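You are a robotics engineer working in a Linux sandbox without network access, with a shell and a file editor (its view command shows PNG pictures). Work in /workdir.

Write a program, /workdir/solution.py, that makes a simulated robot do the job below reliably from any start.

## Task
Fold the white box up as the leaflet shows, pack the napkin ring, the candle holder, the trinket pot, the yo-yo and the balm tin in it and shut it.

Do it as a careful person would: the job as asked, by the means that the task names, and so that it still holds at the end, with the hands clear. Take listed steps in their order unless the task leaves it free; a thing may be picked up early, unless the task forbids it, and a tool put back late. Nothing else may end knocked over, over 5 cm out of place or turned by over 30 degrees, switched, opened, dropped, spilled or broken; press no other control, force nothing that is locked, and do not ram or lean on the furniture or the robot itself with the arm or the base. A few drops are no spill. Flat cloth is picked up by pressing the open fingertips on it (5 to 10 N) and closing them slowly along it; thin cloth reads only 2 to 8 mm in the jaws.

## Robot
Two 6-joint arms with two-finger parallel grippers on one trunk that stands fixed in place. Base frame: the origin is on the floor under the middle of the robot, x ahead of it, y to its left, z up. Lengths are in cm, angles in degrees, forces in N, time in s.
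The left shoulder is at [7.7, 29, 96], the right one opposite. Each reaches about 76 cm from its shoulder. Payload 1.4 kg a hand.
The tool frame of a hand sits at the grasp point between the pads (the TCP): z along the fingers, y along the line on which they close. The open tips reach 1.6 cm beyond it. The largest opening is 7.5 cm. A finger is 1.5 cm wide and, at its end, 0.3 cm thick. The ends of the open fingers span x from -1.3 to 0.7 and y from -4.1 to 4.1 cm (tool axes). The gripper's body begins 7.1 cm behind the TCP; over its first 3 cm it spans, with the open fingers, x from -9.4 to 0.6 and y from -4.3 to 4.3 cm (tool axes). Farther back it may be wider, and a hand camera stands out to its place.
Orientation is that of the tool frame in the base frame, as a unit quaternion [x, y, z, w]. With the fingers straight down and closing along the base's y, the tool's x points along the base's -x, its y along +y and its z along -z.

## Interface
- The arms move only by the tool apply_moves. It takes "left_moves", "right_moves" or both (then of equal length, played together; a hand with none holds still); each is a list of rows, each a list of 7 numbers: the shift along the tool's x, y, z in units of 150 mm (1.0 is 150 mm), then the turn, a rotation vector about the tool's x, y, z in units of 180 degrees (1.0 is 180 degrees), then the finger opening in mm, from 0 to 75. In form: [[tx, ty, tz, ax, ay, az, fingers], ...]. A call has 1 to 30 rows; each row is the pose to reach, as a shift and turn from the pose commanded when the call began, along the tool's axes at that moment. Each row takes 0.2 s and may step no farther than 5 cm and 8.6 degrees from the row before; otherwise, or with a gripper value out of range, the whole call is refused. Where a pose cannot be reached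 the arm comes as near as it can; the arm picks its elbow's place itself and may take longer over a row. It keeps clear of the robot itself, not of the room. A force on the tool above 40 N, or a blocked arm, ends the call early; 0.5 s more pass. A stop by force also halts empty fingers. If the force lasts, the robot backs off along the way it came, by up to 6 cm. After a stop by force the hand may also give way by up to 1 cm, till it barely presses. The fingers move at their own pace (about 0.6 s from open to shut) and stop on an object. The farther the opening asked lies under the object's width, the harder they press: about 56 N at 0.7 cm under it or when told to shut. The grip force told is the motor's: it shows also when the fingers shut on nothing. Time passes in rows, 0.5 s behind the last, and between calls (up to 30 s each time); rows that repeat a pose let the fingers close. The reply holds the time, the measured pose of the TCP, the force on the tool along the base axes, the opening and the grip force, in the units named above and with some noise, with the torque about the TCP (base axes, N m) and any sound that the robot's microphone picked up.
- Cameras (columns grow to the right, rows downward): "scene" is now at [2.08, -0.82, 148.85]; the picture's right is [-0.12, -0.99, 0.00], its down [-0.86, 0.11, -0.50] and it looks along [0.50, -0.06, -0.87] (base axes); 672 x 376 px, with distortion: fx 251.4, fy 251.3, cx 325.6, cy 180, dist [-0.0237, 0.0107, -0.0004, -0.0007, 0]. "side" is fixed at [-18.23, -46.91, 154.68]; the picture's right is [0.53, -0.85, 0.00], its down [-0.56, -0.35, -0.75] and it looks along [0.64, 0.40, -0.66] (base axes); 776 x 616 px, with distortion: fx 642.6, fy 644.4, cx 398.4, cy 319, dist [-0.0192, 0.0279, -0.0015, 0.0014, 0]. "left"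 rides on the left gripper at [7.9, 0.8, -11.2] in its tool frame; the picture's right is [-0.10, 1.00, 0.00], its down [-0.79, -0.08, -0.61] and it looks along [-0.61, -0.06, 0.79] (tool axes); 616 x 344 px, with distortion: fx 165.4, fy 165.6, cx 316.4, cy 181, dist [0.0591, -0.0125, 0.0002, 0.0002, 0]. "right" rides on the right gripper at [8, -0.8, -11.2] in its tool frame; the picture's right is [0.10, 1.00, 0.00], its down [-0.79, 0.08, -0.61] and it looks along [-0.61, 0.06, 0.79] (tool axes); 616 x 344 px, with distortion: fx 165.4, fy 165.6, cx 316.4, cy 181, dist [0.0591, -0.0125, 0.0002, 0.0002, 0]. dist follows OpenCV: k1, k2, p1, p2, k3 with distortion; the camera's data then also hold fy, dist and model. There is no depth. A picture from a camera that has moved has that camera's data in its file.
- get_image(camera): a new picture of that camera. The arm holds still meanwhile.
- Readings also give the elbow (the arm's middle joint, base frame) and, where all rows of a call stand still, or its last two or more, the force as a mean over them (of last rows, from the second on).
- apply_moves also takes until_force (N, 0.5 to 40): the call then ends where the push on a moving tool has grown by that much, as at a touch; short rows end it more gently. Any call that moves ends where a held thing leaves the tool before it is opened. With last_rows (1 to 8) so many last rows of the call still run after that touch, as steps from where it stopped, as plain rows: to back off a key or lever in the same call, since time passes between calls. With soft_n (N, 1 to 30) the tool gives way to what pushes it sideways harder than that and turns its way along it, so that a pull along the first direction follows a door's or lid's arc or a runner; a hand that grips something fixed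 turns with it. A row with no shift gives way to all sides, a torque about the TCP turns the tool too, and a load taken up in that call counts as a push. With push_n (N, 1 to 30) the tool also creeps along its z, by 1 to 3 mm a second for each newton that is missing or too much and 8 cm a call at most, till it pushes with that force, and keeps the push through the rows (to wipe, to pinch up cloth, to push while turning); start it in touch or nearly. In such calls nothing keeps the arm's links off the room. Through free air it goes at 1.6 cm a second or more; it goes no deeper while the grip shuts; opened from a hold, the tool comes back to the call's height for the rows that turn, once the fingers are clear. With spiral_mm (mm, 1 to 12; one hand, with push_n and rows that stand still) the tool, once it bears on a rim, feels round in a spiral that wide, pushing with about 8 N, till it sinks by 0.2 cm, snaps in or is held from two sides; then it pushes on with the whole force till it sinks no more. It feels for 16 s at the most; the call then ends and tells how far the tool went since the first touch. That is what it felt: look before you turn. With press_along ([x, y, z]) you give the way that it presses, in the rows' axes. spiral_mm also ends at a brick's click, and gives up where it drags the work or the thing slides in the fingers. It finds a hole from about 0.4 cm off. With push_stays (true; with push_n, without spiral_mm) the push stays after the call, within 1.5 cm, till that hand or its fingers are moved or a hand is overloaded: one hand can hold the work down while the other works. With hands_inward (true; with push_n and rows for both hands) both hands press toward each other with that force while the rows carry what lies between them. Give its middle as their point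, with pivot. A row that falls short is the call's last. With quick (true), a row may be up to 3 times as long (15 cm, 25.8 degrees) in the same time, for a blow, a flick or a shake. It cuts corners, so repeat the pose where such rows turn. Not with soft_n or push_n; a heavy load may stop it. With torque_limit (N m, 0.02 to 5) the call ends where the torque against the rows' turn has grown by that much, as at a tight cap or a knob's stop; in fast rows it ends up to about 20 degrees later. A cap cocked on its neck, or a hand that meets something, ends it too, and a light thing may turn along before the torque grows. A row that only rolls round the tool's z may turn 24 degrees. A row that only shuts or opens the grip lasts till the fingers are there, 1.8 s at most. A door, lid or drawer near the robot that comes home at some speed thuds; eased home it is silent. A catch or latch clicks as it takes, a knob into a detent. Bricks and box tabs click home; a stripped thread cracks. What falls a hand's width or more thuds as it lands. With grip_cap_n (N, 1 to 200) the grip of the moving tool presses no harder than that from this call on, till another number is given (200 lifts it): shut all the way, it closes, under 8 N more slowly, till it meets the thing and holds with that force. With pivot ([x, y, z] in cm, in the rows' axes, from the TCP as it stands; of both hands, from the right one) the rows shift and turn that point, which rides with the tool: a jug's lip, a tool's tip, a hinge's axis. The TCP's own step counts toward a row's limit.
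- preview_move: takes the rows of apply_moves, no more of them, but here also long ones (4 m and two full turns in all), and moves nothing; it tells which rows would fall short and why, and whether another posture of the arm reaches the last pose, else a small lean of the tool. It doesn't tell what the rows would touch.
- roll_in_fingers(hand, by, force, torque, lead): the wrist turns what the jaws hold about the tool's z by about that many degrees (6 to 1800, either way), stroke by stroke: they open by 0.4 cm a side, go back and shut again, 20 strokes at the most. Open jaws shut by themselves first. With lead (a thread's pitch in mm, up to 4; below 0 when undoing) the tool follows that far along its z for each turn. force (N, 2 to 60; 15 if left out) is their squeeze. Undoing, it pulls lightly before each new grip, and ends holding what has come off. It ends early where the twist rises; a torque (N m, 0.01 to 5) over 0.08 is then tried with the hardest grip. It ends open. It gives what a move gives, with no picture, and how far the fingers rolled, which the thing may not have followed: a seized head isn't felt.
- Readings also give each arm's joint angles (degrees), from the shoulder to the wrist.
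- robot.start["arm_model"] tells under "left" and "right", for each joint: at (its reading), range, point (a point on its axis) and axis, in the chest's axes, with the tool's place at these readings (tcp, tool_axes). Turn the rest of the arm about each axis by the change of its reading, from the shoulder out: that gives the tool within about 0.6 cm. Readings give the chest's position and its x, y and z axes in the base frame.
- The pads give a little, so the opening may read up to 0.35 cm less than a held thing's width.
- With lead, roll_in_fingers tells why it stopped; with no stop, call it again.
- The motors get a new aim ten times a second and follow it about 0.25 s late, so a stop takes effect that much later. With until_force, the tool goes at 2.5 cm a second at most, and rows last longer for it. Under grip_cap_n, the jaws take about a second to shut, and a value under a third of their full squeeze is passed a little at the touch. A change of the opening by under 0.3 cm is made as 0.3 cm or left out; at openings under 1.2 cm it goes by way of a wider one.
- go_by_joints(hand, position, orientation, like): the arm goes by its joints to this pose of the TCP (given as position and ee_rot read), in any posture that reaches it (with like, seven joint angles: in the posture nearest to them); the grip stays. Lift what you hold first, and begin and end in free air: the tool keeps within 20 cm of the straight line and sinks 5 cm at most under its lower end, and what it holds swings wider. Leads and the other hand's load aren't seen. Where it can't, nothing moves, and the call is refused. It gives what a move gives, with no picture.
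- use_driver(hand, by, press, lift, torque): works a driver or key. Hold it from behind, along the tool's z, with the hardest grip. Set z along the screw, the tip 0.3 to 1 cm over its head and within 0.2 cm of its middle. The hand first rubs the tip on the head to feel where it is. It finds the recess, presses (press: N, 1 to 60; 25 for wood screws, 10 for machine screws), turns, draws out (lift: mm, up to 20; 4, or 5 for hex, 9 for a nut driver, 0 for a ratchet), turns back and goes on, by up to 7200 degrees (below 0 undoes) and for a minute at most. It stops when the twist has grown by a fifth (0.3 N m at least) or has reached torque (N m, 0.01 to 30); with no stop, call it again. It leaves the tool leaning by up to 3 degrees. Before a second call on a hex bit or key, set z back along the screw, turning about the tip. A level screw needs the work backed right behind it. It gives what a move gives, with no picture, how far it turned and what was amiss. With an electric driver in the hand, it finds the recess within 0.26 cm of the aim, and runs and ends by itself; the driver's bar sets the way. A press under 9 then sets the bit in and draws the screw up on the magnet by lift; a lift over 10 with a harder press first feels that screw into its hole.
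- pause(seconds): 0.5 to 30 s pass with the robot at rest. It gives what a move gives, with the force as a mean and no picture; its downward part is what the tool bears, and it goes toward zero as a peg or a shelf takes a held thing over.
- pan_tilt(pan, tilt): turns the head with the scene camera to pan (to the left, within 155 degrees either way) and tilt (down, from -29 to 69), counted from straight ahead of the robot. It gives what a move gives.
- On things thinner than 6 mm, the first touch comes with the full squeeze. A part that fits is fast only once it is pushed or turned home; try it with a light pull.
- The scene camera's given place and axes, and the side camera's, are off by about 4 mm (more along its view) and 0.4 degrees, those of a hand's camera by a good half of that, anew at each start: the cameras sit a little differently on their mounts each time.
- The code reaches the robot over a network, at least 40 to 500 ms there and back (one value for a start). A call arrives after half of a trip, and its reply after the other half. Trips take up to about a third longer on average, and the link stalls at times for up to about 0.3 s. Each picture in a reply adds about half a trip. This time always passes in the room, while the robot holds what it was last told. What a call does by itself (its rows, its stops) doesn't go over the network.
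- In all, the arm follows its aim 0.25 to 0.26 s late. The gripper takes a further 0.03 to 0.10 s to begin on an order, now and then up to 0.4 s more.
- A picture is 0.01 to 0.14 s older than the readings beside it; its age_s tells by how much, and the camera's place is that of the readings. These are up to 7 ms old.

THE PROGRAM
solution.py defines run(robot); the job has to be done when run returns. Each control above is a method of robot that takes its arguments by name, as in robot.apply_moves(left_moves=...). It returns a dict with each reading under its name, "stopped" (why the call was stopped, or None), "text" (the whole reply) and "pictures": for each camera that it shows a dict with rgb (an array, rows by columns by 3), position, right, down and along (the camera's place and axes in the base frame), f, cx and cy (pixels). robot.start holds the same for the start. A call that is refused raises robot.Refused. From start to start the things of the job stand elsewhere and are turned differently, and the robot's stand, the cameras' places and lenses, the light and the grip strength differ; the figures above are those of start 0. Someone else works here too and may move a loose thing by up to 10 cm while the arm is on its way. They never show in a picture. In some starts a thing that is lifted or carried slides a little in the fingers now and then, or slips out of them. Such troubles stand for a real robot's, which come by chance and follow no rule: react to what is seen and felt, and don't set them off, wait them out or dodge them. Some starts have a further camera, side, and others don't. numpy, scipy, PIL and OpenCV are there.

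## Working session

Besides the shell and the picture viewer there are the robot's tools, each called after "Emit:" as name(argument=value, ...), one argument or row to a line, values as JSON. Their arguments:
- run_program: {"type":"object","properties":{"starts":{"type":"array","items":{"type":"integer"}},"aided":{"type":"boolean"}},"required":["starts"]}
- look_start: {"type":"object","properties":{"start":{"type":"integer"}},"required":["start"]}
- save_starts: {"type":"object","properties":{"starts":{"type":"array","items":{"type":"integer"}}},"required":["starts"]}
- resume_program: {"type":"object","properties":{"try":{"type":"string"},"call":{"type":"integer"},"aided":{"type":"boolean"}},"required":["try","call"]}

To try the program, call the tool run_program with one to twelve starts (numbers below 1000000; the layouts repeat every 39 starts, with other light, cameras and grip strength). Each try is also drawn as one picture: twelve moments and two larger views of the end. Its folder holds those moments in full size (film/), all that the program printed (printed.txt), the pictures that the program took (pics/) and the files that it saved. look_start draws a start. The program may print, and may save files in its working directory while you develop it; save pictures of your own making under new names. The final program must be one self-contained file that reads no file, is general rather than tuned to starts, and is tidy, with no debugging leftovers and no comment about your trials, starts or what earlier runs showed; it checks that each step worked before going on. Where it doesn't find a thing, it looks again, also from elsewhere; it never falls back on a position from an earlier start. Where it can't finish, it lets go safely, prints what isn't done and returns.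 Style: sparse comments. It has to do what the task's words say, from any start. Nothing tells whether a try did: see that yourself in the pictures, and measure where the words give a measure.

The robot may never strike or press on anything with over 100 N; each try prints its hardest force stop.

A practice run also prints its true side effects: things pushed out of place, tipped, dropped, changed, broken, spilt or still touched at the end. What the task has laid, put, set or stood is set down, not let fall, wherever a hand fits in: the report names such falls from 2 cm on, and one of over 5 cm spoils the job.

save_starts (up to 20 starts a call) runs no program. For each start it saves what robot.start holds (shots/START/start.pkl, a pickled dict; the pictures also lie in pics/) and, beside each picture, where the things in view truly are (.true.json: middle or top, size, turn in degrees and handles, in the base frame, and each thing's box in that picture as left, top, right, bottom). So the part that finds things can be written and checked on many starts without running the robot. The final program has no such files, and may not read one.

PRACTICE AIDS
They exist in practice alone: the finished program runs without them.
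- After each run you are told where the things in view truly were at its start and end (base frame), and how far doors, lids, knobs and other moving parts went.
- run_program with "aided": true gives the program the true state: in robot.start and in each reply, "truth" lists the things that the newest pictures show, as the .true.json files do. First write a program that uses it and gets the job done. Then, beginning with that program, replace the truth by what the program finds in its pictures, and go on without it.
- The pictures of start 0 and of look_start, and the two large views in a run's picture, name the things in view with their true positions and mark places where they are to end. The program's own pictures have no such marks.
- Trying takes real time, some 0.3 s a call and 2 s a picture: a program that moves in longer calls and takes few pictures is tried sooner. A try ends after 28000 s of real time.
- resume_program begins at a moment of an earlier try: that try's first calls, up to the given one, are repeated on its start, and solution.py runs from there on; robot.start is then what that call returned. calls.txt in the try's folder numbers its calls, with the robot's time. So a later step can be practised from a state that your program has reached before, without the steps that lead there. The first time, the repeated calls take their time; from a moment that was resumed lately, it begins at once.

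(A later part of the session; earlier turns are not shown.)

```bash
cd /workdir && cp -r src src_073 && ls && wc -l src/*.py && cat src/50_rig.py
```

```text
an1.py
an10.py
an11.py
an12.py
an2.py
an3.py
an4.py
an5.py
an6.py
an7.py
an8.py
an9.py
arm.py
bot.py
bound.pkl
box.py
build.sh
cal.pkl
cals.py
cam.py
col.py
crop.py
dry.py
dry2.py
dry3.py
e1.py
e10.py
e11.py
e12.py
e13.py
e2.py
e20.py
e21.py
e22.py
e23.py
e24.py
e25.py
e26.py
e3.py
e4.py
e5.py
e6.py
e7.py
e8.py
e9.py
ed.py
flatfit.py
gaps.pkl
geo.py
harness.py
head.py
kin.py
last.sh
later.pkl
lay.py
layouts.pkl
lib0.py
mk.sh
model.py
mont.py
ov.sh
p1.py
p2.py
p3.py
p4.py
pics
prim.py
rep.py
runs
s1.py
s2.py
sec.sh
see.py
shots
sightings.pkl
solution.py
src
src_054
src_055
src_065
src_066
src_070
src_072
src_073
start0
t1.py
t10.py
t11.py
t12.py
t13.py
t14.py
t15.py
t16.py
t17.py
t18.py
t19.py
t2.py
t20.py
t21.py
t22.py
t23.py
t24.py
t25.py
t26.py
t3.py
t4.py
t5.py
t6.py
t7.py
t8.py
t9.py
tp.py
tq.py
tr.py
truecal.pkl
truefit.pkl
v
vs.py
vt.py
x1.py
x2.py
x3.py
x4.py
x5.py
   33 src/00_head.py
   78 src/10_kin.py
   84 src/20_box.py
  281 src/30_see.py
   79 src/35_room.py
  138 src/40_arm.py
  155 src/50_rig.py
  229 src/60_hands.py
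  262 src/70_fold.py
  176 src/74_pack.py
  161 src/77_close.py
  213 src/80_main.py
   51 src/99_dev.py
 1940 total
class Rig:
    """The robot with both arms and its cameras, and what it knows of the box."""

    def __init__(self, robot):
        self.robot, self.last, self.heard, self.crowded = robot, robot.start, '', 0
        self.left, self.right = self.arms = Arm(self, 'left'), Arm(self, 'right')
        self.box = Box()
        self.head_error, self.sightings, self.box_places, self.views = np.zeros(6), [], [], []

    def call(self, name, **arguments):
        self.last = getattr(self.robot, name)(**arguments)
        self.heard += str(self.last.get('heard') or '')

    def play(self, plans, cap=None, push=None):
        """Run both arms' rows together, in calls and steps that the robot accepts."""
        while any(plans.values()):
            count = max(map(len, plans.values()))
            plans = {arm: rows + (rows or [arm.row])[-1:] * (count - len(rows)) for arm, rows in plans.items()}
            chunk, done = {arm: [] for arm in plans}, []
            while len(done) < 30 and (not done or done[-1] < count):
                k = done[-1] if done else 0
                ends = {arm: (chunk[arm][-1][:6] if done else arm.sent, rows[k]) for arm, rows in plans.items()}
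                strides = [abs(row_between(arm.hand, q, row[:6])) for arm, (q, row) in ends.items()]
                n = math.ceil(max(1, *(max(np.linalg.norm(s[:3]) * 15 / 4.6, np.linalg.norm(s[3:]) * 180 / 8.1) for s in strides)))
                for arm, (q, row) in ends.items():
                    chunk[arm].append(np.r_[q + (row[:6] - q) / n, row[6:]])
                done.append(k + (n == 1))
            moves = {arm.hand + '_moves': [[*row_between(arm.hand, arm.sent, row[:6]).tolist(), float(row[6])] for row in rows]
                     for arm, rows in chunk.items()}
            DEV.chunk = {arm.hand: rows for arm, rows in chunk.items()}  #D
            self.call('apply_moves', **moves, **{key: n for key, n in (('grip_cap_n', cap), ('push_n', push)) if n})
            for arm, rows in chunk.items():
                arm.sent, arm.row = rows[-1][:6], rows[-1]
            why, cap = self.last['stopped'] or next((key for key in self.last if 'out of reach' in key), ''), None
            if why:
                log('  !!', why, *[v for k, v in self.last.items() if 'out of reach' in k])  #D
                self.crowded = min(2, self.crowded + ('the other arm' in self.last['text']))
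                for arm in self.arms:
                    arm.sent, arm.adrift = arm.read(), True
                if 'left the tool' not in why:
                    for arm in self.arms:
                        arm.restart()
                    raise Blocked(why)
                # card that springs out of the jaws ends a call as well; go on from that row
                k = done[min(len(done), max(2, int(why.split('row ')[1].split()[0]))) - 2]
                plans = {arm: plans.get(arm, [])[k:] or [arm.row] for arm in self.arms}
            else:
                plans = {arm: rows[done[-1]:] for arm, rows in plans.items()}

    def camera_pose(self, camera, q, p, R, error):
        """Where a camera truly is that the robot believes to be at p, R."""
        if camera == 'scene':
            return p + error[:3], turned(error[3:]) @ R
        (p0, R0), (p1, R1) = fk(camera, q), fk(camera, q + error[:6])
        return p1 + error[6:9] + R1 @ ((p - p0) @ R0 + error[9:12]), R1 @ turned(error[12:]) @ R0.T @ R

    def view(self, camera):
        picture = self.robot.get_image(camera=camera)['pictures'][camera]
        arm = getattr(self, camera, None)
        u, _, v = np.linalg.svd(np.array([picture[k] for k in ('right', 'down', 'along')]).T)
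        told = camera, arm and arm.read(), np.array(picture['position']), u @ v
        p, R = self.camera_pose(*told, arm.error if arm else self.head_error)
        parts = [PLATFORM] + [part for a in self.arms for k, part in enumerate(a.parts()) if a is not arm or k < 4]
        view = View(picture, p, R, (.07, .12) if arm else (.03, .02), parts)
        view.told = told
        DEV.keep(picture, view, parts)  #D
        return view

    def sight(self, view):
        """Note where this camera is as seen from the flat blank."""
        view, share, count, H = straighten(view, self.box)
        log('  sight', view.told[0], round(share, 2), count, np.sqrt(np.diag(np.linalg.inv(H))[17:]))  #D
        if share < .85 or count < 70:
            return False
        spread = np.linalg.inv(H)[17:, 17:] + np.diag(np.repeat([.06, .12] if view.told[0] != 'scene' else [.01, .01], 3) ** 2)
        self.sightings.append((view.told, self.box.local(view.p), self.box.B.T @ view.R,
                               np.linalg.cholesky(np.linalg.inv(spread)).T, len(self.box_places) - 1))
        self.calibrate()
        return True

    def note_place(self, view):
        self.box_places.append(np.r_[self.box.c[:2], self.box.yaw])
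        if not self.sight(view):
            self.box_places.pop()
            raise Failed('I cannot see the box well')

    def calibrate(self):
        """Find the errors of arms and cameras that explain all sightings of the blank."""
        def misfit(x):
            errors, rows = {'left': x[:15], 'right': x[15:30], 'scene': x[30:36]}, [x[:36] / usual]
            for told, p, R, weight, k in self.sightings:
                *centre, yaw = x[36 + 3 * k:39 + 3 * k]
                B, (p1, R1) = rot(Z, yaw), self.camera_pose(*told, errors[told[0]])
                rows.append(weight @ np.r_[B @ p + [*centre, TABLE] - p1, turn_of(B @ R @ R1.T)])
            return np.concatenate(rows + [(x[36:] - start[36:]) / 20])

        usual = np.r_[np.tile(np.repeat([1.5, 3, .25, .2, .25], 3), 2), np.repeat([.5, .4], 3)]
        start = np.concatenate([self.left.error, self.right.error, self.head_error, *self.box_places])
        x = least_squares(misfit, start, x_scale='jac', ftol=1e-3).x
        x = least_squares(misfit, x, x_scale='jac', ftol=1e-3, loss='soft_l1', f_scale=2).x
        log('     misfit before', misfit(start)[36:][6 * len(self.sightings) - 6:][:6], 'rms', np.sqrt(np.mean(misfit(x)[36:] ** 2)).round(2))  #D
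        self.left.error, self.right.error, self.head_error = x[:15], x[15:30], x[30:36]
        self.box_places = list(x[36:].reshape(-1, 3))
        self.box.c[:2], self.box.yaw = x[-3:-1], x[-1]
        for arm in self.arms:
            arm.aim = arm.pose(arm.q)

    def find_box(self, view, area, yaws):
        """Look for the box all over an area; true if one of the best places fits."""
        tries = []
        for yaw in yaws:
            box = copy.deepcopy(self.box)
            tries.append((search(view, box, area, [yaw]), box))
        fits = []
        for _, box in sorted(tries, key=lambda t: -t[0])[:6]:
            share, count, _ = fit([copy.copy(view)], box, np.r_[2, 2, 5, self.crease_play()], [6, 5, 3, 2, 2])
            fits.append((share * min(1, count / 60), box))
        share, box = max(fits, key=lambda t: t[0])
        log('  find', round(share, 2), box.c, round(box.yaw, 1))  #D
        if share > .65:
            self.box.c, self.box.yaw = box.c, (box.yaw + 180) % 360 - 180
        return share > .65

    def crease_play(self):
        """A pried crease's angle is only reckoned; the others are flat or have been measured."""
        return [6. if 3 < angle < 35 else 2. if abs(angle) > 3 else .2 for angle in map(self.box.a.get, NAMES[1:])]

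    def look(self, *cameras, loose=None):
        """Bring the box's place up to date, and measure the loose creases, each within its range."""
        loose = loose or {}
        views = [self.view(camera) for camera in cameras]
        for attempt in range(3):
            box, seen = copy.deepcopy(self.box), [copy.copy(view) for view in views]
            share, count, H = fit(seen, box, np.r_[1, 1, 2, self.crease_play()], [8, 5, 3, 2], ~moved_by(loose))
            if share > .6 and count > 30 and (np.diag(np.linalg.inv(H))[:3] < [.04, .04, .3]).all():
                break
            log('  poor look', cameras, round(share, 2), count, np.diag(np.linalg.inv(H))[:3])  #D
            if 'scene' not in cameras:
                cameras, views = ('scene', *cameras), [self.view('scene')] + views
            elif not self.find_box(views[cameras.index('scene')], places(*self.box.c[:2], 13, 13, 1), self.box.yaw + np.arange(-42, 43, 6)):
                raise Failed('I cannot see the box')
        else:
            raise Failed('I cannot see the box')
        for k, (name, span) in enumerate(loose.items()):
            box.a[name], support = scan(seen, box, name, *span, moved_by([name]) & ~moved_by(list(loose)[k + 1:]))
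            log(f'     scan {name} {box.a[name]:.0f} support {support:.0f}')  #D
        if loose:
            fit(seen, box, np.r_[.2, .2, .5, [2. if abs(box.a[name]) > 3 or name in loose else .2 for name in NAMES[1:]]], [2, 2])
        moved = np.linalg.norm(box.c - self.box.c) + abs(box.yaw - self.box.yaw) / 4
        self.box.c, self.box.yaw, self.views = box.c, box.yaw, seen
        self.box.a.update({name: box.a[name] for name in loose})
        DEV.looked(cameras, share, count, moved, loose)  #D
        return moved
```

```bash
cd /workdir && cat src/10_kin.py && cat src/60_hands.py
```

```text
# ---------------------------------------------------------------- kinematics

SIDE = {'left': 1, 'right': -1}
LIMITS = np.array([[-148, 173], [-88, 118], [25, 175], [-87, 87], [2, 178], [-118, 118.]])
FLANGE = np.array([[0, 0, 1.], [0, 1, 0], [-1, 0, 0]])
TIP = Z * 1.6


def unit(v):
    return np.asarray(v, float) / np.linalg.norm(v)


def cos_sin(degrees):
    return math.cos(math.radians(degrees)), math.sin(math.radians(degrees))


def rot(axis, degrees):
    x, y, z = axis
    c, s = cos_sin(degrees)
    K = np.array([[0, -z, y], [z, 0, -x], [-y, x, 0]])
    return np.eye(3) + s * K + (1 - c) * K @ K


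def turned(vector):
    return Rot.from_rotvec(np.radians(vector)).as_matrix()


def turn_of(R):
    return np.degrees(Rot.from_matrix(R).as_rotvec())


def lean(azimuth, tilt=0.):
    """Fingers down, tipped toward azimuth with the camera on the low side; they close across it."""
    return rot(Z, azimuth) @ rot(Y, -tilt) @ np.diag([-1., 1, -1])


def roll(degrees, tilt=0.):
    """Fingers closing along y, their tips swung toward +y."""
    return rot(X, degrees) @ lean(0, tilt)


def chain(hand, q):
    """The TCP's pose, and each joint's place and axis."""
    s = SIDE[hand]
    A = rot(Z, -s * q[0])
    B, C, D = (A @ rot(Y, a) for a in (q[1], q[1] + q[2] - 90, q[1] + q[2] + q[3] - 90))
    E = D @ rot(Z, s * (q[4] - 90)) @ rot(X, -s * q[5])
    base = np.array([6, 30. * s, 96])
    joints = np.cumsum([base, A[:, 0] * 2, B[:, 2] * 26.4, C @ [24.5, 0, 6], D[:, 0] * 7.4, np.zeros(3)], 0)
    axes = np.array([-s * Z, A[:, 1], A[:, 1], A[:, 1], s * D[:, 2], -s * E[:, 0]])
    return joints[5] + E @ [16.63, 0, -4.4], E @ FLANGE, joints, axes


def fk(hand, q):
    return chain(hand, q)[:2]


def ik(hand, p, R):
    s = SIDE[hand]
    w = p - R @ [4.4, 0, 16.63] - [6, 30 * s, 96]
    swing = math.atan2(w[1], w[0])
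    M = rot(Z, -math.degrees(swing)) @ R @ FLANGE.T
    pitch = math.atan2(-M[2, 0], M[0, 0])
    r, z = math.hypot(w[0], w[1]) - 2 - 7.4 * math.cos(pitch), w[2] + 7.4 * math.sin(pitch)
    span = math.hypot(r, z)
    c = (26.4 ** 2 + span ** 2 - 24.5 ** 2 - 6 ** 2) / (2 * 26.4 * span)
    if abs(c) > 1:
        return None
    upper = math.atan2(r, z) - math.acos(c)
    fore = math.atan2(26.4 * math.cos(upper) - z, r - 26.4 * math.sin(upper)) + math.atan2(6, 24.5)
    yaw, spin = math.asin(np.clip(M[1, 0], -1, 1)), math.atan2(-M[1, 2], M[1, 1])
    return np.degrees([-s * swing, upper, fore - upper, pitch - fore, s * yaw, -s * spin]) + [0, 0, 90, 0, 90, 0]


def slack_in_joints(q):
    return -np.inf if q is None else min((q - LIMITS[:, 0]).min(), (LIMITS[:, 1] - q).min())


# ---------------------------------------------------------------- getting about

NOTHING, FLAT = np.zeros(3), X + Y
SQUARE = 1.  # the yaw to begin with: folding turns the blank back a little
LID, MIDDLE = ((0, 17), (4, 17), (-4, 17), (0, 11), (5, 11)), ((0, 5.5), (0, 11), (5, 5), (-5, 5), (0, 17))
OUTLOOKS = {'left': [((38, 6, 16), lean(0)), ((38, 14, 12), roll(-45)), ((38, 14, 10), lean(-85, 30)),
                     ((41, 12, 10), lean(0, 25)), ((34, 10, 10), lean(-72, 44)), ((44, 2, 8), lean(-90))],
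            'right': [((36, -12, 14), lean(20, 40)), ((38, -16, 11), lean(88, 40)), ((39, -19, 12), roll(45)),
                      ((41, -9, 10), lean(70, 22)), ((29, -12, 12), lean(25, -33))]}


class Hands(Rig):
    """Moves that every step needs."""

    def above(self, arm, p, R, height):
        """A pose over p, drawn back along the fingers or to the shoulder where reach or room run out."""
        def merit(top):
            q = arm.joints(top, R)
            slack = slack_in_joints(q)
            return min(1, slack / 10, self.room.gap(arm.parts(q)) / 2 if self.room and slack > 0 else 1)

        def best(way, backs):
            return max((p + (Z - way * [back, back, 0]) * (TABLE + height - p[2]) for back in backs), key=merit)

        top = best(R[:, 2], (0, .4, .8, 1.3))
        return top if merit(top) > 0 else best(unit(p - [6, 30 * SIDE[arm.hand], p[2]]), (.4, -.4, .8, -.8, 1.3)), R

    def rise(self, arm, height=9.):
        if arm.force.any():
            arm.move(force=NOTHING, hold=1)
        if arm.aim[0][2] < TABLE + height - .1:
            arm.go(*self.above(arm, *arm.aim, height), step=2.5)

    def hover(self, arm, p, R, grip=None, height=9.):
        self.rise(arm, min(height, 9))
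        arm.swing(*self.above(arm, p, R, height), grip=grip, hold=2)

    def park(self, *arms):
        for arm in arms:
            p = np.array([27, 46 * SIDE[arm.hand], 98.])
            if np.linalg.norm(arm.aim[0] - p) > 3:
                self.rise(arm, 11)
                arm.swing(p, lean(20 * SIDE[arm.hand], 10), step=4)

    def clearance(self, arm, p, R, width, things=(), box=None):
        """The least gap that a hand in this pose leaves, or less than zero if the arm can't take it."""
        q = arm.joints(p, R)
        if slack_in_joints(q) < 3:
            return -9.
        parts = arm.parts(q, width)
        P = np.concatenate(parts[:6])
        gaps = [self.room.gap(parts) - 1, (box or self.box).distance(P, standing=True).min() - .5]
        for name in things:
            offset = P - self.things[name]
            gaps.append(np.maximum(np.hypot(*offset.T[:2]) - THINGS[name][0], offset[:, 2] - THINGS[name][1]).min())
        return min(gaps)

    def withdraw(self):
        """Let go and draw both hands back, whatever they were at."""
        for arm in self.arms:
            arm.trim, arm.contact = np.zeros(6), TIP
            with contextlib.suppress(Blocked):
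                arm.to(arm.aim[0] + Z * .5 * (arm.force[2] < -8), force=NOTHING, hold=1)
                if arm.width > .15:
                    arm.move(grip=min(75, 10 * arm.width + 28), hold=5, cap=200)
        for arm in (self.right, self.left, self.right):
            with contextlib.suppress(Blocked):
                if arm.aim[0][2] < TABLE + 11:
                    arm.to(arm.aim[0] - arm.aim[1][:, 2] * 2 + Z, step=1)
                self.park(arm)
        self.park(*self.arms)

    def learn_arm(self, arm, count):
        """Look at the flat blank from several sides, to learn how far the arm is from where it reads."""
        DEV.step('learn ' + arm.hand)  #D
        good = 0
        for (x, y, z), R in OUTLOOKS[arm.hand]:
            p = np.array([x, np.clip(self.box.c[1] + y, -12, 36 if arm is self.left else 10), TABLE + z])
            if good < count and self.clearance(arm, p, R, 7.5) > 0:
                arm.swing(p, R, grip=75, hold=2)
                view, box = self.view(arm.hand), copy.copy(self.box)
                self.check_box('scene')
                self.box.c, self.box.yaw = box.c, box.yaw
                good += self.sight(view)
        self.park(arm)
        if good < 2:
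            raise Failed(f'the {arm.hand} camera does not find the box')

    def check_box(self, *cameras, loose=None):
        self.loose = loose or self.loose
        if self.look(*cameras, loose=loose) > 2:
            raise Moved('the box has moved')

    def handhold(self, way, spots):
        """The room that the left fingertips have to lead the blank through these poses, where they press on it, and how."""
        arm, holds, best = self.left, [], (-99,)
        for (k, at), azimuth, trail in itertools.product(enumerate(spots), (0, -45, 45, -90, 90), (0, 12, -12, 24)):
            path = [box.at(*at, CARD) for box in way]
            ahead = [unit(b - a + X * .01) for a, b in ((path[0], path[1]), (path[-2], path[-1]))]
            R = rot(np.cross(Z, unit(sum(ahead))), trail) @ lean(azimuth)
            digs = arm.dig(path[0], R, ahead[0]), arm.dig(path[-1], R, ahead[1])
            holds.append((max(.3, max(digs), -.6 * min(digs)) + abs(trail) / 60 + abs(azimuth) / 900 + k / 20, at, R))
        for _, at, R in sorted(holds, key=lambda hold: hold[0]):
            gap = min(self.room.inland[self.room.cell(box.at(*at))] - 1 for box in way)
            for box, z in ((way[0], 8), *((box, CARD) for box in way[::-1])):
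                if gap > best[0]:
                    gap = min(gap, self.clearance(arm, box.at(*at, z), R, 0, box=box))
            best = max(best, (gap, at, R), key=lambda hold: hold[0])
            if gap > .5:
                break
        return best

    def route(self, x, y):
        """How to slide the box to x, y: the poses till it lies square, those after that, and the corner to turn it about."""
        box, best = self.box, (-99,)
        turn = SQUARE - box.yaw if abs(SQUARE - box.yaw) > 2.5 and box.a['front'] < 20 else 0
        for aside, sx in itertools.product(sorted(range(-14, 15, 2), key=lambda a: abs(a + turn / 4)), (1, -1)):
            pivot, end = np.array([sx * 6.5, -12.2, 0]), box.put(x + aside, y, SQUARE) if turn else box
            arc = [box.put(*(end.at(*pivot) - rot(Z, yaw) @ pivot)[:2], yaw) for yaw in box.yaw + np.linspace(0, turn, 4)]
            first = [box.put(*(box.c + (arc[0].c - box.c) * t)[:2], box.yaw) for t in (0, .33, .67)] + arc
            last = [end.put(*(end.c + ([x, y, TABLE] - end.c) * t)[:2], end.yaw) for t in (0, .5, 1)]
            gap = min(self.handhold(last, MIDDLE)[0], *(self.room.to_leaflet(b.corners()) - .5 for b in first + last))
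            if turn:
                gap = min(gap, self.room.inland[self.room.cell(end.at(*pivot))] - 2,
                          *(self.clearance(self.right, end.at(*pivot), lean(70, 35), 0, box=b) for b in arc[::3]))
                for poses, spots in ((arc, LID), (first[:4], MIDDLE)):
                    gap = min(gap, self.handhold(poses, spots)[0]) if gap > best[0] else gap
            best = max(best, (gap, first, last, pivot if turn else None), key=lambda route: route[0])
            if gap > .5 or not turn:
                break
        if best[0] < -.4:
            raise Failed('there is no way to slide the box')
        return best[1:]

    def drag(self, x, y):
        """Turn the box square by a fingertip on the lid, about one on the front wall; then slide it to x, y."""
        DEV.step(f'drag {x:.1f} {y:.1f}')  #D
        first, last, pivot = self.route(x, y)
        self.park(self.right)
        if pivot is not None:
            self.slide(*self.handhold(first[:4], MIDDLE)[1:], first[3].c, 1.5)
            self.steady(self.right, *pivot[:2], 70 - self.box.yaw, 35, force=9)
            self.slide(*self.handhold(first[3:], LID)[1:], None, .6)
            self.park(self.right)
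        self.slide(*self.handhold(last, MIDDLE)[1:], last[-1].c, .6)

    def lift_off(self, arm):
        if arm.force.any():
            arm.move((arm.pose()[0] + Z * 3, arm.aim[1]), force=NOTHING, step=1)
        self.rise(arm, 8)

    def slide(self, at, R, goal, near):
        """In short strokes, as the fingertip slips at times. With no goal the box turns square about the right hand."""
        arm, box = self.left, self.box
        for _ in range(30):
            tip, pivot = arm.pose()[0] if arm.force.any() else box.at(*at), self.right.pose()[0] * FLAT
            way = goal - box.c if goal is not None else pivot + rot(Z, np.clip(SQUARE - box.yaw, -12, 12)) @ (tip - pivot) - tip
            if np.linalg.norm(way) < near:
                return self.lift_off(arm)
            if arm.force.any() and np.linalg.norm(box.local(tip)[:2] - at) < 3:
                self.stroke(tip, way * min(1, 7 / np.linalg.norm(way)))
                made = (arm.pose()[0] - tip) * FLAT
                if goal is None:
                    turn = .85 * np.degrees(np.cross(tip - pivot, made)[2] / np.sum(((tip - pivot) * FLAT) ** 2))
                    box.c, box.yaw = pivot + rot(Z, turn) @ (box.c - pivot), box.yaw + turn
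                else:
                    box.c = box.c + made * .9
                self.look('scene', 'left')
                DEV.say('after', arms=[arm])  #D
            else:
                self.lift_off(arm)
                self.hover(arm, box.at(*at), R, grip=0, height=8)
                self.check_box('left')
                self.land(arm, box.at(*at, CARD + .7 * abs(R[2, 0])), R, force=10)
        raise Failed('the box does not follow the finger')

    def stroke(self, tip, way, push=10):
        """The arm is soft, so it is told the friction that it has to overcome."""
        arm = self.left
        goal = (tip + way + unit(way) * .3) * FLAT + Z * arm.aim[0][2]
        arm.to(goal, step=.7, force=unit(way) * min(7.5, 4 + 1.5 * np.linalg.norm(way)) - Z * push, push=push, hold=2)
        for _ in range(3):
            DEV.say(f'stroke {way[:2]}', arms=[arm])  #D
            miss = (goal - arm.pose()[0]) * FLAT
            if miss @ unit(way) < .3 or np.linalg.norm(way) > 5:
                break
            arm.to(arm.aim[0] + miss * min(1, 1.2 / np.linalg.norm(miss)), step=.5, push=push, hold=2)
        arm.to(arm.pose()[0] * FLAT + Z * goal[2], force=-Z * push, push=push, hold=1)

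    def tow(self, x, y):
        """Take the box by its locked front wall and slide it to x, y."""
        arm, box, R = self.right, self.box, roll(0, 25)
        DEV.step(f'tow {x:.1f} {y:.1f}', 'front', 'rim', 'inner', 'front ear L', 'front ear R')  #D
        self.park(self.left)
        self.hover(arm, *box.pose(-2.3, -7.55, 3.6, R), grip=35, height=10)
        self.check_box('right')
        arm.move(box.pose(-2.3, -7.55, 6.5, R), step=2, hold=2, cap=200)
        arm.true_up()
        arm.move(box.pose(-2.3, -7.55, 3.6, R), step=1, hold=1)
        arm.move(grip=7, hold=6)
        DEV.say('pinched', 'front', 'rim', 'inner', arms=[arm])  #D
        for _ in range(3):
            self.look('scene')
            if np.linalg.norm([x, y, TABLE] - box.c) < .5 and abs(box.yaw) < 1.2:
                break
            turn, (p, axes) = rot(Z, -box.yaw), arm.aim
            arm.move((turn @ (p - box.c) + [x, y, TABLE], turn @ axes), step=1, turn=2, hold=2)
            box.c, box.yaw = np.array([x, y, TABLE]), 0.
            DEV.say('towed', 'front', 'rim', 'inner', arms=[arm])  #D
        arm.move(grip=35, hold=4)
        self.rise(arm)

    def land(self, arm, p, R, force):
        arm.move((p + Z * .9, R), step=2, hold=1, cap=200)
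        arm.to(p, step=.4)
        arm.press(force)

    def steady(self, arm, x, y, azimuth, tilt, force=25, z=CARD):
        """Hold the box down with shut fingertips."""
        pose = x, y, z + .7 * cos_sin(tilt)[1], lean(azimuth, tilt)
        if arm.force.any() and np.linalg.norm(arm.aim[0] - self.box.at(*pose[:3])) < 1.5:
            return
        DEV.step(f'steady {arm.hand} {x} {y}')  #D
        self.hover(arm, *self.box.pose(*pose), grip=0)
        self.check_box(arm.hand)
        self.land(arm, *self.box.pose(*pose), force=force)
        DEV.say('holds', arms=[arm])  #D
```

```bash
cd /workdir && cat src/40_arm.py && echo ------ && cat t24.py && echo ------ && cat t25.py && echo ------ && cat t26.py
```

```text
# ---------------------------------------------------------------- the arms

LAG = np.array([.05, .22, .22, .5, .4, .4])         # degrees that friction holds a joint back
STIFFNESS = np.array([350, 350, 350, 35, 20, 20.])  # N m per radian


class Arm:
    """Poses are those of the point midway between the fingertips, with the arm's errors taken out."""

    def __init__(self, rig, hand):
        self.rig, self.hand = rig, hand
        self.error = np.zeros(15)  # joint offsets, base shift, camera mount
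        self.grip = min(75., 10 * self.width)
        self.contact = TIP
        self.restart()
        self.adrift = False

    def restart(self):
        self.q = self.sent = self.read()
        self.aim, self.row = self.pose(), np.r_[self.q, self.grip]
        self.lead, self.trim, self.force = np.zeros(6), np.zeros(6), np.zeros(3)

    @property
    def width(self):
        return self.rig.last[self.hand + '_width']

    def read(self):
        last = self.rig.last
        return ik(self.hand, np.array(last[self.hand + '_position']), Rot.from_quat(last[self.hand + '_ee_rot']).as_matrix())

    def pose(self, q=None):
        p, R = fk(self.hand, (self.read() if q is None else q) + self.error[:6])
        return p + R @ TIP + self.error[6:9], R

    def joints(self, p, R):
        q = ik(self.hand, p - R @ TIP - self.error[6:9], R)
        return None if q is None else q - self.error[:6]

    def nearest_joints(self, p, R, guess):
        """Near the end of a joint's range the hand leans by a few degrees instead."""
        def misfit(q):
            tip, axes = self.pose(q)
            return np.r_[(tip - p) * 200, turn_of(axes @ R.T)]

        q = self.joints(p, R)
        if slack_in_joints(q) >= 0:
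            return q
        best = least_squares(misfit, np.clip(guess, *LIMITS.T), bounds=LIMITS.T, ftol=1e-5)
        if np.linalg.norm(best.fun) > 9:
            raise Blocked(f'the {self.hand} arm cannot reach {np.round(p)}')
        return best.x

    def parts(self, q=None, width=None):
        q = self.read() if q is None else q
        return arm_parts(self.hand, q + self.error[:6], self.error[6:9], self.width if width is None else width)

    def wind_up(self, q, force):
        """How far the soft joints must be sent past q for the contact point to push with force."""
        p, R, joints, axes = chain(self.hand, q)
        return np.degrees(np.sum(axes * np.cross(p + R @ self.contact - joints, force), 1) / 100 / STIFFNESS)

    def dig(self, p, R, way):
        """How much harder the soft arm presses down for each newton of friction that it drags along way."""
        q = self.joints(p, R)
        if q is None:
            return 9.
        tcp, _, joints, axes = chain(self.hand, q)
        levers = np.cross(axes, tcp + R @ TIP - joints)
        give = levers.T / STIFFNESS @ levers
        return give[2] @ way / give[2, 2]

    def plan(self, *way, step=3., turn=7., hold=0, force=None, grip=None):
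        """Rows through the poses (place, axes and perhaps a grip), ending with force and hold rows at rest."""
        stops, (p, R), grip = [], self.aim, self.grip if grip is None else grip
        for goal, axes, *new_grip in way:
            grip, swing = new_grip[0] if new_grip else grip, turn_of(R.T @ axes)
            n = math.ceil(max(1, np.linalg.norm(goal - p) / step, np.linalg.norm(swing) / turn))
            for t in np.arange(1, n + 1) / n:
                stops.append((self.nearest_joints(p + (goal - p) * t, R @ turned(swing * t), stops[-1][0] if stops else self.q), grip))
            p, R = goal, axes
        stops += [(stops[-1][0] if stops else self.q, grip)] * hold
        old, new, rows = self.force, self.force if force is None else np.array(force, float), []
        for k, (q, g) in enumerate(stops):
            self.lead, self.q = np.clip(self.lead + (q - self.q) * 3, -LAG, LAG), q
            push = old + (new - old) * min(1, (k + 1) / max(1, len(stops) - hold / 2))
            rows.append(np.r_[np.clip(q + self.lead + self.trim + self.wind_up(q, push), *(LIMITS + [-.8, .8]).T), g, q])
        self.aim, self.force, self.grip = (p, R), new, grip
        return rows

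    def move(self, *way, cap=None, push=None, **how):
        self.adrift |= push is not None
        self.rig.play({self: self.plan(*way, **how)}, cap, push)

    def to(self, p, **how):
        self.move((p, self.aim[1]), **how)

    def true_up(self):
        """Make up for what the arm trails its aim by in free air."""
        self.trim = self.trim + np.clip(self.q - self.read(), -3, 3) * np.repeat([.6, .3], 3)

    def press(self, force, hold=3):
        self.move(force=-Z * force, hold=hold)

    def go(self, p, R, **how):
        """By the joints where the straight way is out of their range."""
        try:
            rows = self.plan((p, R), **how)
        except Blocked:
            goal = self.joints(p, R)
            if slack_in_joints(goal) < 0:
                raise
            rows = self.plan(*(self.pose(q) for q in np.linspace(self.q, goal, 13)[1:]), **how)
        self.rig.play({self: rows})

    def swing(self, p, R, **how):
        """Through free air."""
        self.trim, self.contact = np.zeros(6), TIP
        self.recover()
        self.go(p, R, **how)

    def recover(self):
        """After a stop the robot's own idea of the commanded pose is only roughly known: set it anew."""
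        if self.adrift:
            p, R = fk(self.hand, self.sent)
            try:
                self.rig.call('go_by_joints', hand=self.hand, position=p.tolist(), orientation=Rot.from_matrix(R).as_quat().tolist(),
                              like=self.rig.last[self.hand + '_joint angles'])
            except self.rig.robot.Refused as why:
                log('refused', why)  #D
                return
            self.adrift = False


def row_between(hand, q0, q1):
    (p0, R0), (p1, R1) = fk(hand, q0), fk(hand, q1)
    return np.r_[(p1 - p0) @ R0 / 15, turn_of(R0.T @ R1) / 180]


------
from vs import *
D=pickle.load(open('truecal.pkl','rb'))
CAM={'left':np.array([7.9,.8,-11.2]),'right':np.array([8,-.8,-11.2])}
def fitone(h,rows):
    def mis(x):
        o=[x/np.r_[np.repeat([3,6,5,.2,.25],3)]]
        for _,q,t,A,sd,tag,n in rows:
            p,R=fk(h,q+x[:6]); pc=p+x[6:9]+R@(CAM[h]+x[9:12]); Rc=R@turned(x[12:])
            o.append((t+A@CAM[h]-pc)/np.hypot(sd[:3],.08)); o.append(turn_of(A@Rc.T)/np.hypot(sd[3:],.15))
        return np.concatenate(o)
    r=least_squares(mis,np.zeros(15),loss='soft_l1',f_scale=2); return r.x,np.sqrt(np.mean(r.fun[15:]**2)),np.sqrt(np.diag(np.linalg.inv(r.jac.T@r.jac)))
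F={}
for k in sorted(D):
    run,rows,q0=D[k]
    for h in SIDE:
        R_=[r for r in rows if r[0]==h and r[1][2]>47]
        x,rms,sd=fitone(h,R_); F[k,h]=x,q0[h]
        d=fk(h,q0[h]+x[:6])[0]-fk(h,q0[h])[0]
        print(f'{k:2} {h[0]} n{len(R_):2} rms {rms:.2f}',x[:6].round(1),'shift',x[6:9].round(1),'start off',(d+x[6:9]).round(1),'start',fk(h,q0[h])[0].round(0))
print(sd); pickle.dump(F,open('truefit.pkl','wb'))
------
# replay a run's tape up to the end of the calibration and keep its sightings
import sys,pickle,os,re
D=pickle.load(open('truecal.pkl','rb')); out={}
os.makedirs('/tmp/rep',exist_ok=True); os.chdir('/tmp/rep')
runs=[D[k][0] for k in (15,18,30,25,33,11,20,0,22,32,28,38,2,6)]+['072_start73','073_start93']
for run in runs:
    src=open(f'/workdir/runs/{run}/solution.py').read().replace('RESUME=None',f"RESUME=('{run}',5000);STOP='pry inner';DRY=1")
    G={'__name__':'x'}; exec(src,G)
    class R:
        class Refused(Exception): pass
    G['run'](R()); rig=G['DEV'].rig
    out[run]=(rig.sightings,rig.box_places,rig.left.error,rig.right.error,rig.head_error); print(run,len(rig.sightings),G['DEV'].n,flush=True)
    pickle.dump(out,open('/workdir/sightings.pkl','wb'))
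------
from vs import *
SI=pickle.load(open('sightings.pkl','rb')); out={}
def true_box(T,box):
    names={'front wall':('front',0,-10.46),'back wall':('back',0,10.46),'lid':('lid',0,20.41),'lid flap':('flap',0,29.92),'white box':('floor',0,0),'left side':('side L',-10.21,0),'right side':('side R',10.21,0)}
    b=copy.deepcopy(box); b.c=np.array([0,0,74.]); b.yaw=0
    use=[k for k in names if k in T and (k not in('lid','lid flap') or box.a['back']<3) and (k!='lid flap' or box.a['flap']<3)]
    for k in use:
        if k!='white box' and k!='lid flap' and 'now' in T[k]: b.a[names[k][0]]=T[k]['now']
    P=np.array([b.on(*names[k])[:2] for k in use]); Q=np.array([T[k]['centre'][:2] for k in use])
    r=least_squares(lambda x:(P@rot(Z,x[2])[:2,:2].T+x[:2]-Q).ravel(),[*T['white box']['centre'][:2],T['white box']['yaw']]); return r.x,abs(r.fun).max(),np.ptp(P[:,1])
for run in SI:
    tape=pickle.load(open(f'runs/{run}/tape.pkl','rb')); rows=[]
    for v in shots(run):
        if v.s['tag'].startswith(('over','tuck','press','lift','raise','survey','shift','pick')) : continue
        T={t['name'].replace('white box ',''):t for t in tape[v.s['n']][2].get('truth',[])}
        if 'white box' not in T: continue
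        x,res,span=true_box(T,v.box)
        if res>.2 or span<18 or np.linalg.norm(x[:2]-v.box.c[:2])>2.5: continue
        w=copy.copy(v); w.slack=np.repeat([1.,2.],3); b=copy.deepcopy(v.box)
        share,count,H=fit([w],b,np.r_[.01,.01,.01,[4. if abs(a)>3 else .2 for a in list(b.a.values())[1:]]],[9,6,4,3,2,2]); sd=np.sqrt(np.diag(np.linalg.inv(H))[17:])
        if share<.9 or count<100: continue
        B=rot(Z,x[2])@b.B.T; rows.append((v.told,B@(w.p-b.c)+[*x[:2],TABLE],B@w.R,sd,v.s['tag'],x,v.s['n']))
    out[run]=rows; print(run,len(rows),flush=True); pickle.dump(out,open('later.pkl','wb'))
```

```bash
cd /workdir && cat src/99_dev.py && cat build.sh && cat t20.py
```

```text
import pickle, builtins, time, traceback
np.set_printoptions(precision=2,suppress=True,linewidth=200)
LOG=open('log.txt','w'); DRYRUN='DRY' in globals()
def log(*a): builtins.print(*a,file=LOG,flush=True)
TRUE={'front':'front wall','rim':'wall top','inner':'inner wall','back':'back wall','lid':'lid','flap':'lid flap','side L':'left side','side R':'right side','front ear L':'left front ear','front ear R':'right front ear','back ear L':'left back ear','back ear R':'right back ear','wing L':'left lid wing','wing R':'right lid wing'}
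class Dev:
    def __init__(s): s.T={}; s.shots=[]; s.tag=''; s.touch=(); s.n=0; s.rig=None; s.fresh=set()
    def note(s,r):
        for t in r.get('truth') or []: s.T[t['name'].replace('white box ','')]=t; s.fresh.add(t['name'].replace('white box ',''))
    def keep(s,pic,view,parts): s.shots.append(dict(n=s.n,tag=s.tag,p=view.p,R=view.R,slack=view.slack,told=view.told,box=(s.rig.box.c.copy(),s.rig.box.yaw,dict(s.rig.box.a)),arms=[(a.hand,a.read(),a.error.copy(),a.width) for a in s.rig.arms],T=dict(s.T)))
    def step(s,tag,*touch):
        if tag.startswith(globals().get('STOP','zz')): log('== STOP',s.rig.last['time_s']); raise RuntimeError('stop')
        s.tag=tag; s.touch=touch; log('==',tag,f"#{s.n} t={s.rig.last['time_s']:.0f} real={time.time()-s.t0:.0f}")
    def failed(s):
        s.fails=getattr(s,'fails',0)+1
        if s.fails>globals().get('MAXFAIL',6): raise RuntimeError('too many failures')
    def now(s,n): return s.T.get(TRUE[n],{}).get('now',float('nan'))
    def looked(s,cams,share,count,moved,names):
        b=s.rig.box; t=s.T.get('white box')
        log('  ',f'#{s.n} look',*[c[0] for c in cams],f'{share:.2f}/{count} moved {moved:.2f}',b.c[:2],f'{b.yaw:.1f}',*(['err',b.c[:2]-t['centre'][:2],f"{b.yaw-t['yaw']:.1f}"] if t else []),*[f'| {n} {b.a[n]:.0f} ({s.now(n)})' for n in names])
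    def thing(s,name,foot,score,tag):
        b=s.rig.box; t=s.T.get(name); w=s.T.get('white box')
        log('  ',f'#{s.n}',tag,name,foot,f'{score:.2f}',*(['err',foot[:2]-t['centre'][:2],'in box',(np.array(t['centre'])-w['centre'])@rot(Z,w['yaw']),'tilt',t['tilt']] if t and w else []))
    def say(s,tag,*names,arms=None):
        r=s.rig; log('    ',tag,*[f'{n} {s.now(n)}' for n in names],*[f"| {a.hand[0]} {r.box.local(a.pose()[0])} e{(a.pose()[0]-a.aim[0])@r.box.B} F{r.last[a.hand+'_wrist_force']} w{a.width} {r.last[a.hand+'_finger_force']}" for a in (arms or r.arms)],r.last.get('heard') or '')
DEV=Dev(); DEV.t0=time.time()
_init=Rig.__init__
def _init2(s,robot): DEV.rig=s; _init(s,robot)
Rig.__init__=_init2
class Tape:
    def __init__(s,robot):
        s.r=robot; s.Refused=robot.Refused; s.tape=[]; s.old=[]
        if RESUME: s.old=pickle.load(open(f'/workdir/runs/{RESUME[0]}/tape.pkl','rb'))[:RESUME[1]+1]
        s.start=s.old[0][2] if s.old else robot.start; s.tape.append(('start',{},s.start)); DEV.note(s.start)
    def __getattr__(s,name):
        def call(**kw):
            n=len(s.tape)
            if n<len(s.old):
                assert s.old[n][0]==name,(n,name,s.old[n][0]); r=s.old[n][2]
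                for k,v in kw.items():
                    if k.endswith('moves') and (np.shape(v)!=np.shape(s.old[n][1].get(k)) or abs(np.array(v)-s.old[n][1][k]).max()>.004): log('REPLAY DIFFERS',n)
            else: r=getattr(s.r,name)(**kw)
            s.tape.append((name,kw,r)); DEV.n=n; DEV.note(r); return r
        return call
_run=run
def run(robot):
    t=Tape(robot)
    try: _run(t)
    except Exception: log(traceback.format_exc()); print('CRASH')
    log('END real',round(time.time()-DEV.t0),'cpu',round(time.process_time()))
    if not DRYRUN: pickle.dump(t.tape,open('tape.pkl','wb')); pickle.dump(DEV.shots,open('shots.pkl','wb'))
#!/bin/bash
# build.sh [extra.py|-] [try tapeidx]   dev build;  build.sh final
cd /workdir
if [ "$1" = final ]; then cat src/[0-8]*.py | grep -v '#D$' > solution.py; exit; fi
cat src/[0-8]*.py > solution.py
if [ -n "$1" ] && [ "$1" != - ]; then cat $1 >> solution.py; fi
if [ -n "$2" ]; then echo "RESUME=('$2',$3)" >> solution.py; else echo "RESUME=None" >> solution.py; fi
cat src/99_dev.py >> solution.py
from vs import *
import sys
for run in sys.argv[1:]:
  V=shots(run); print(run,[a[2].round(2) for a in V[-1].s['arms']][1])
  for v in V:
    if v.cam!='right' or v.box.a['side L']>50 or not v.s['tag'].startswith(('steady','pick')): continue
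    w,share,count,H=straighten(v,v.box)
    print(v.s['n'],v.s['tag'][:18],v.told[1].round(0),f'{share:.2f}/{count}','dp',w.p-v.p,'dR',turn_of(w.R@v.R.T),'sd',np.sqrt(np.diag(np.linalg.inv(H))[17:]).round(1))
```

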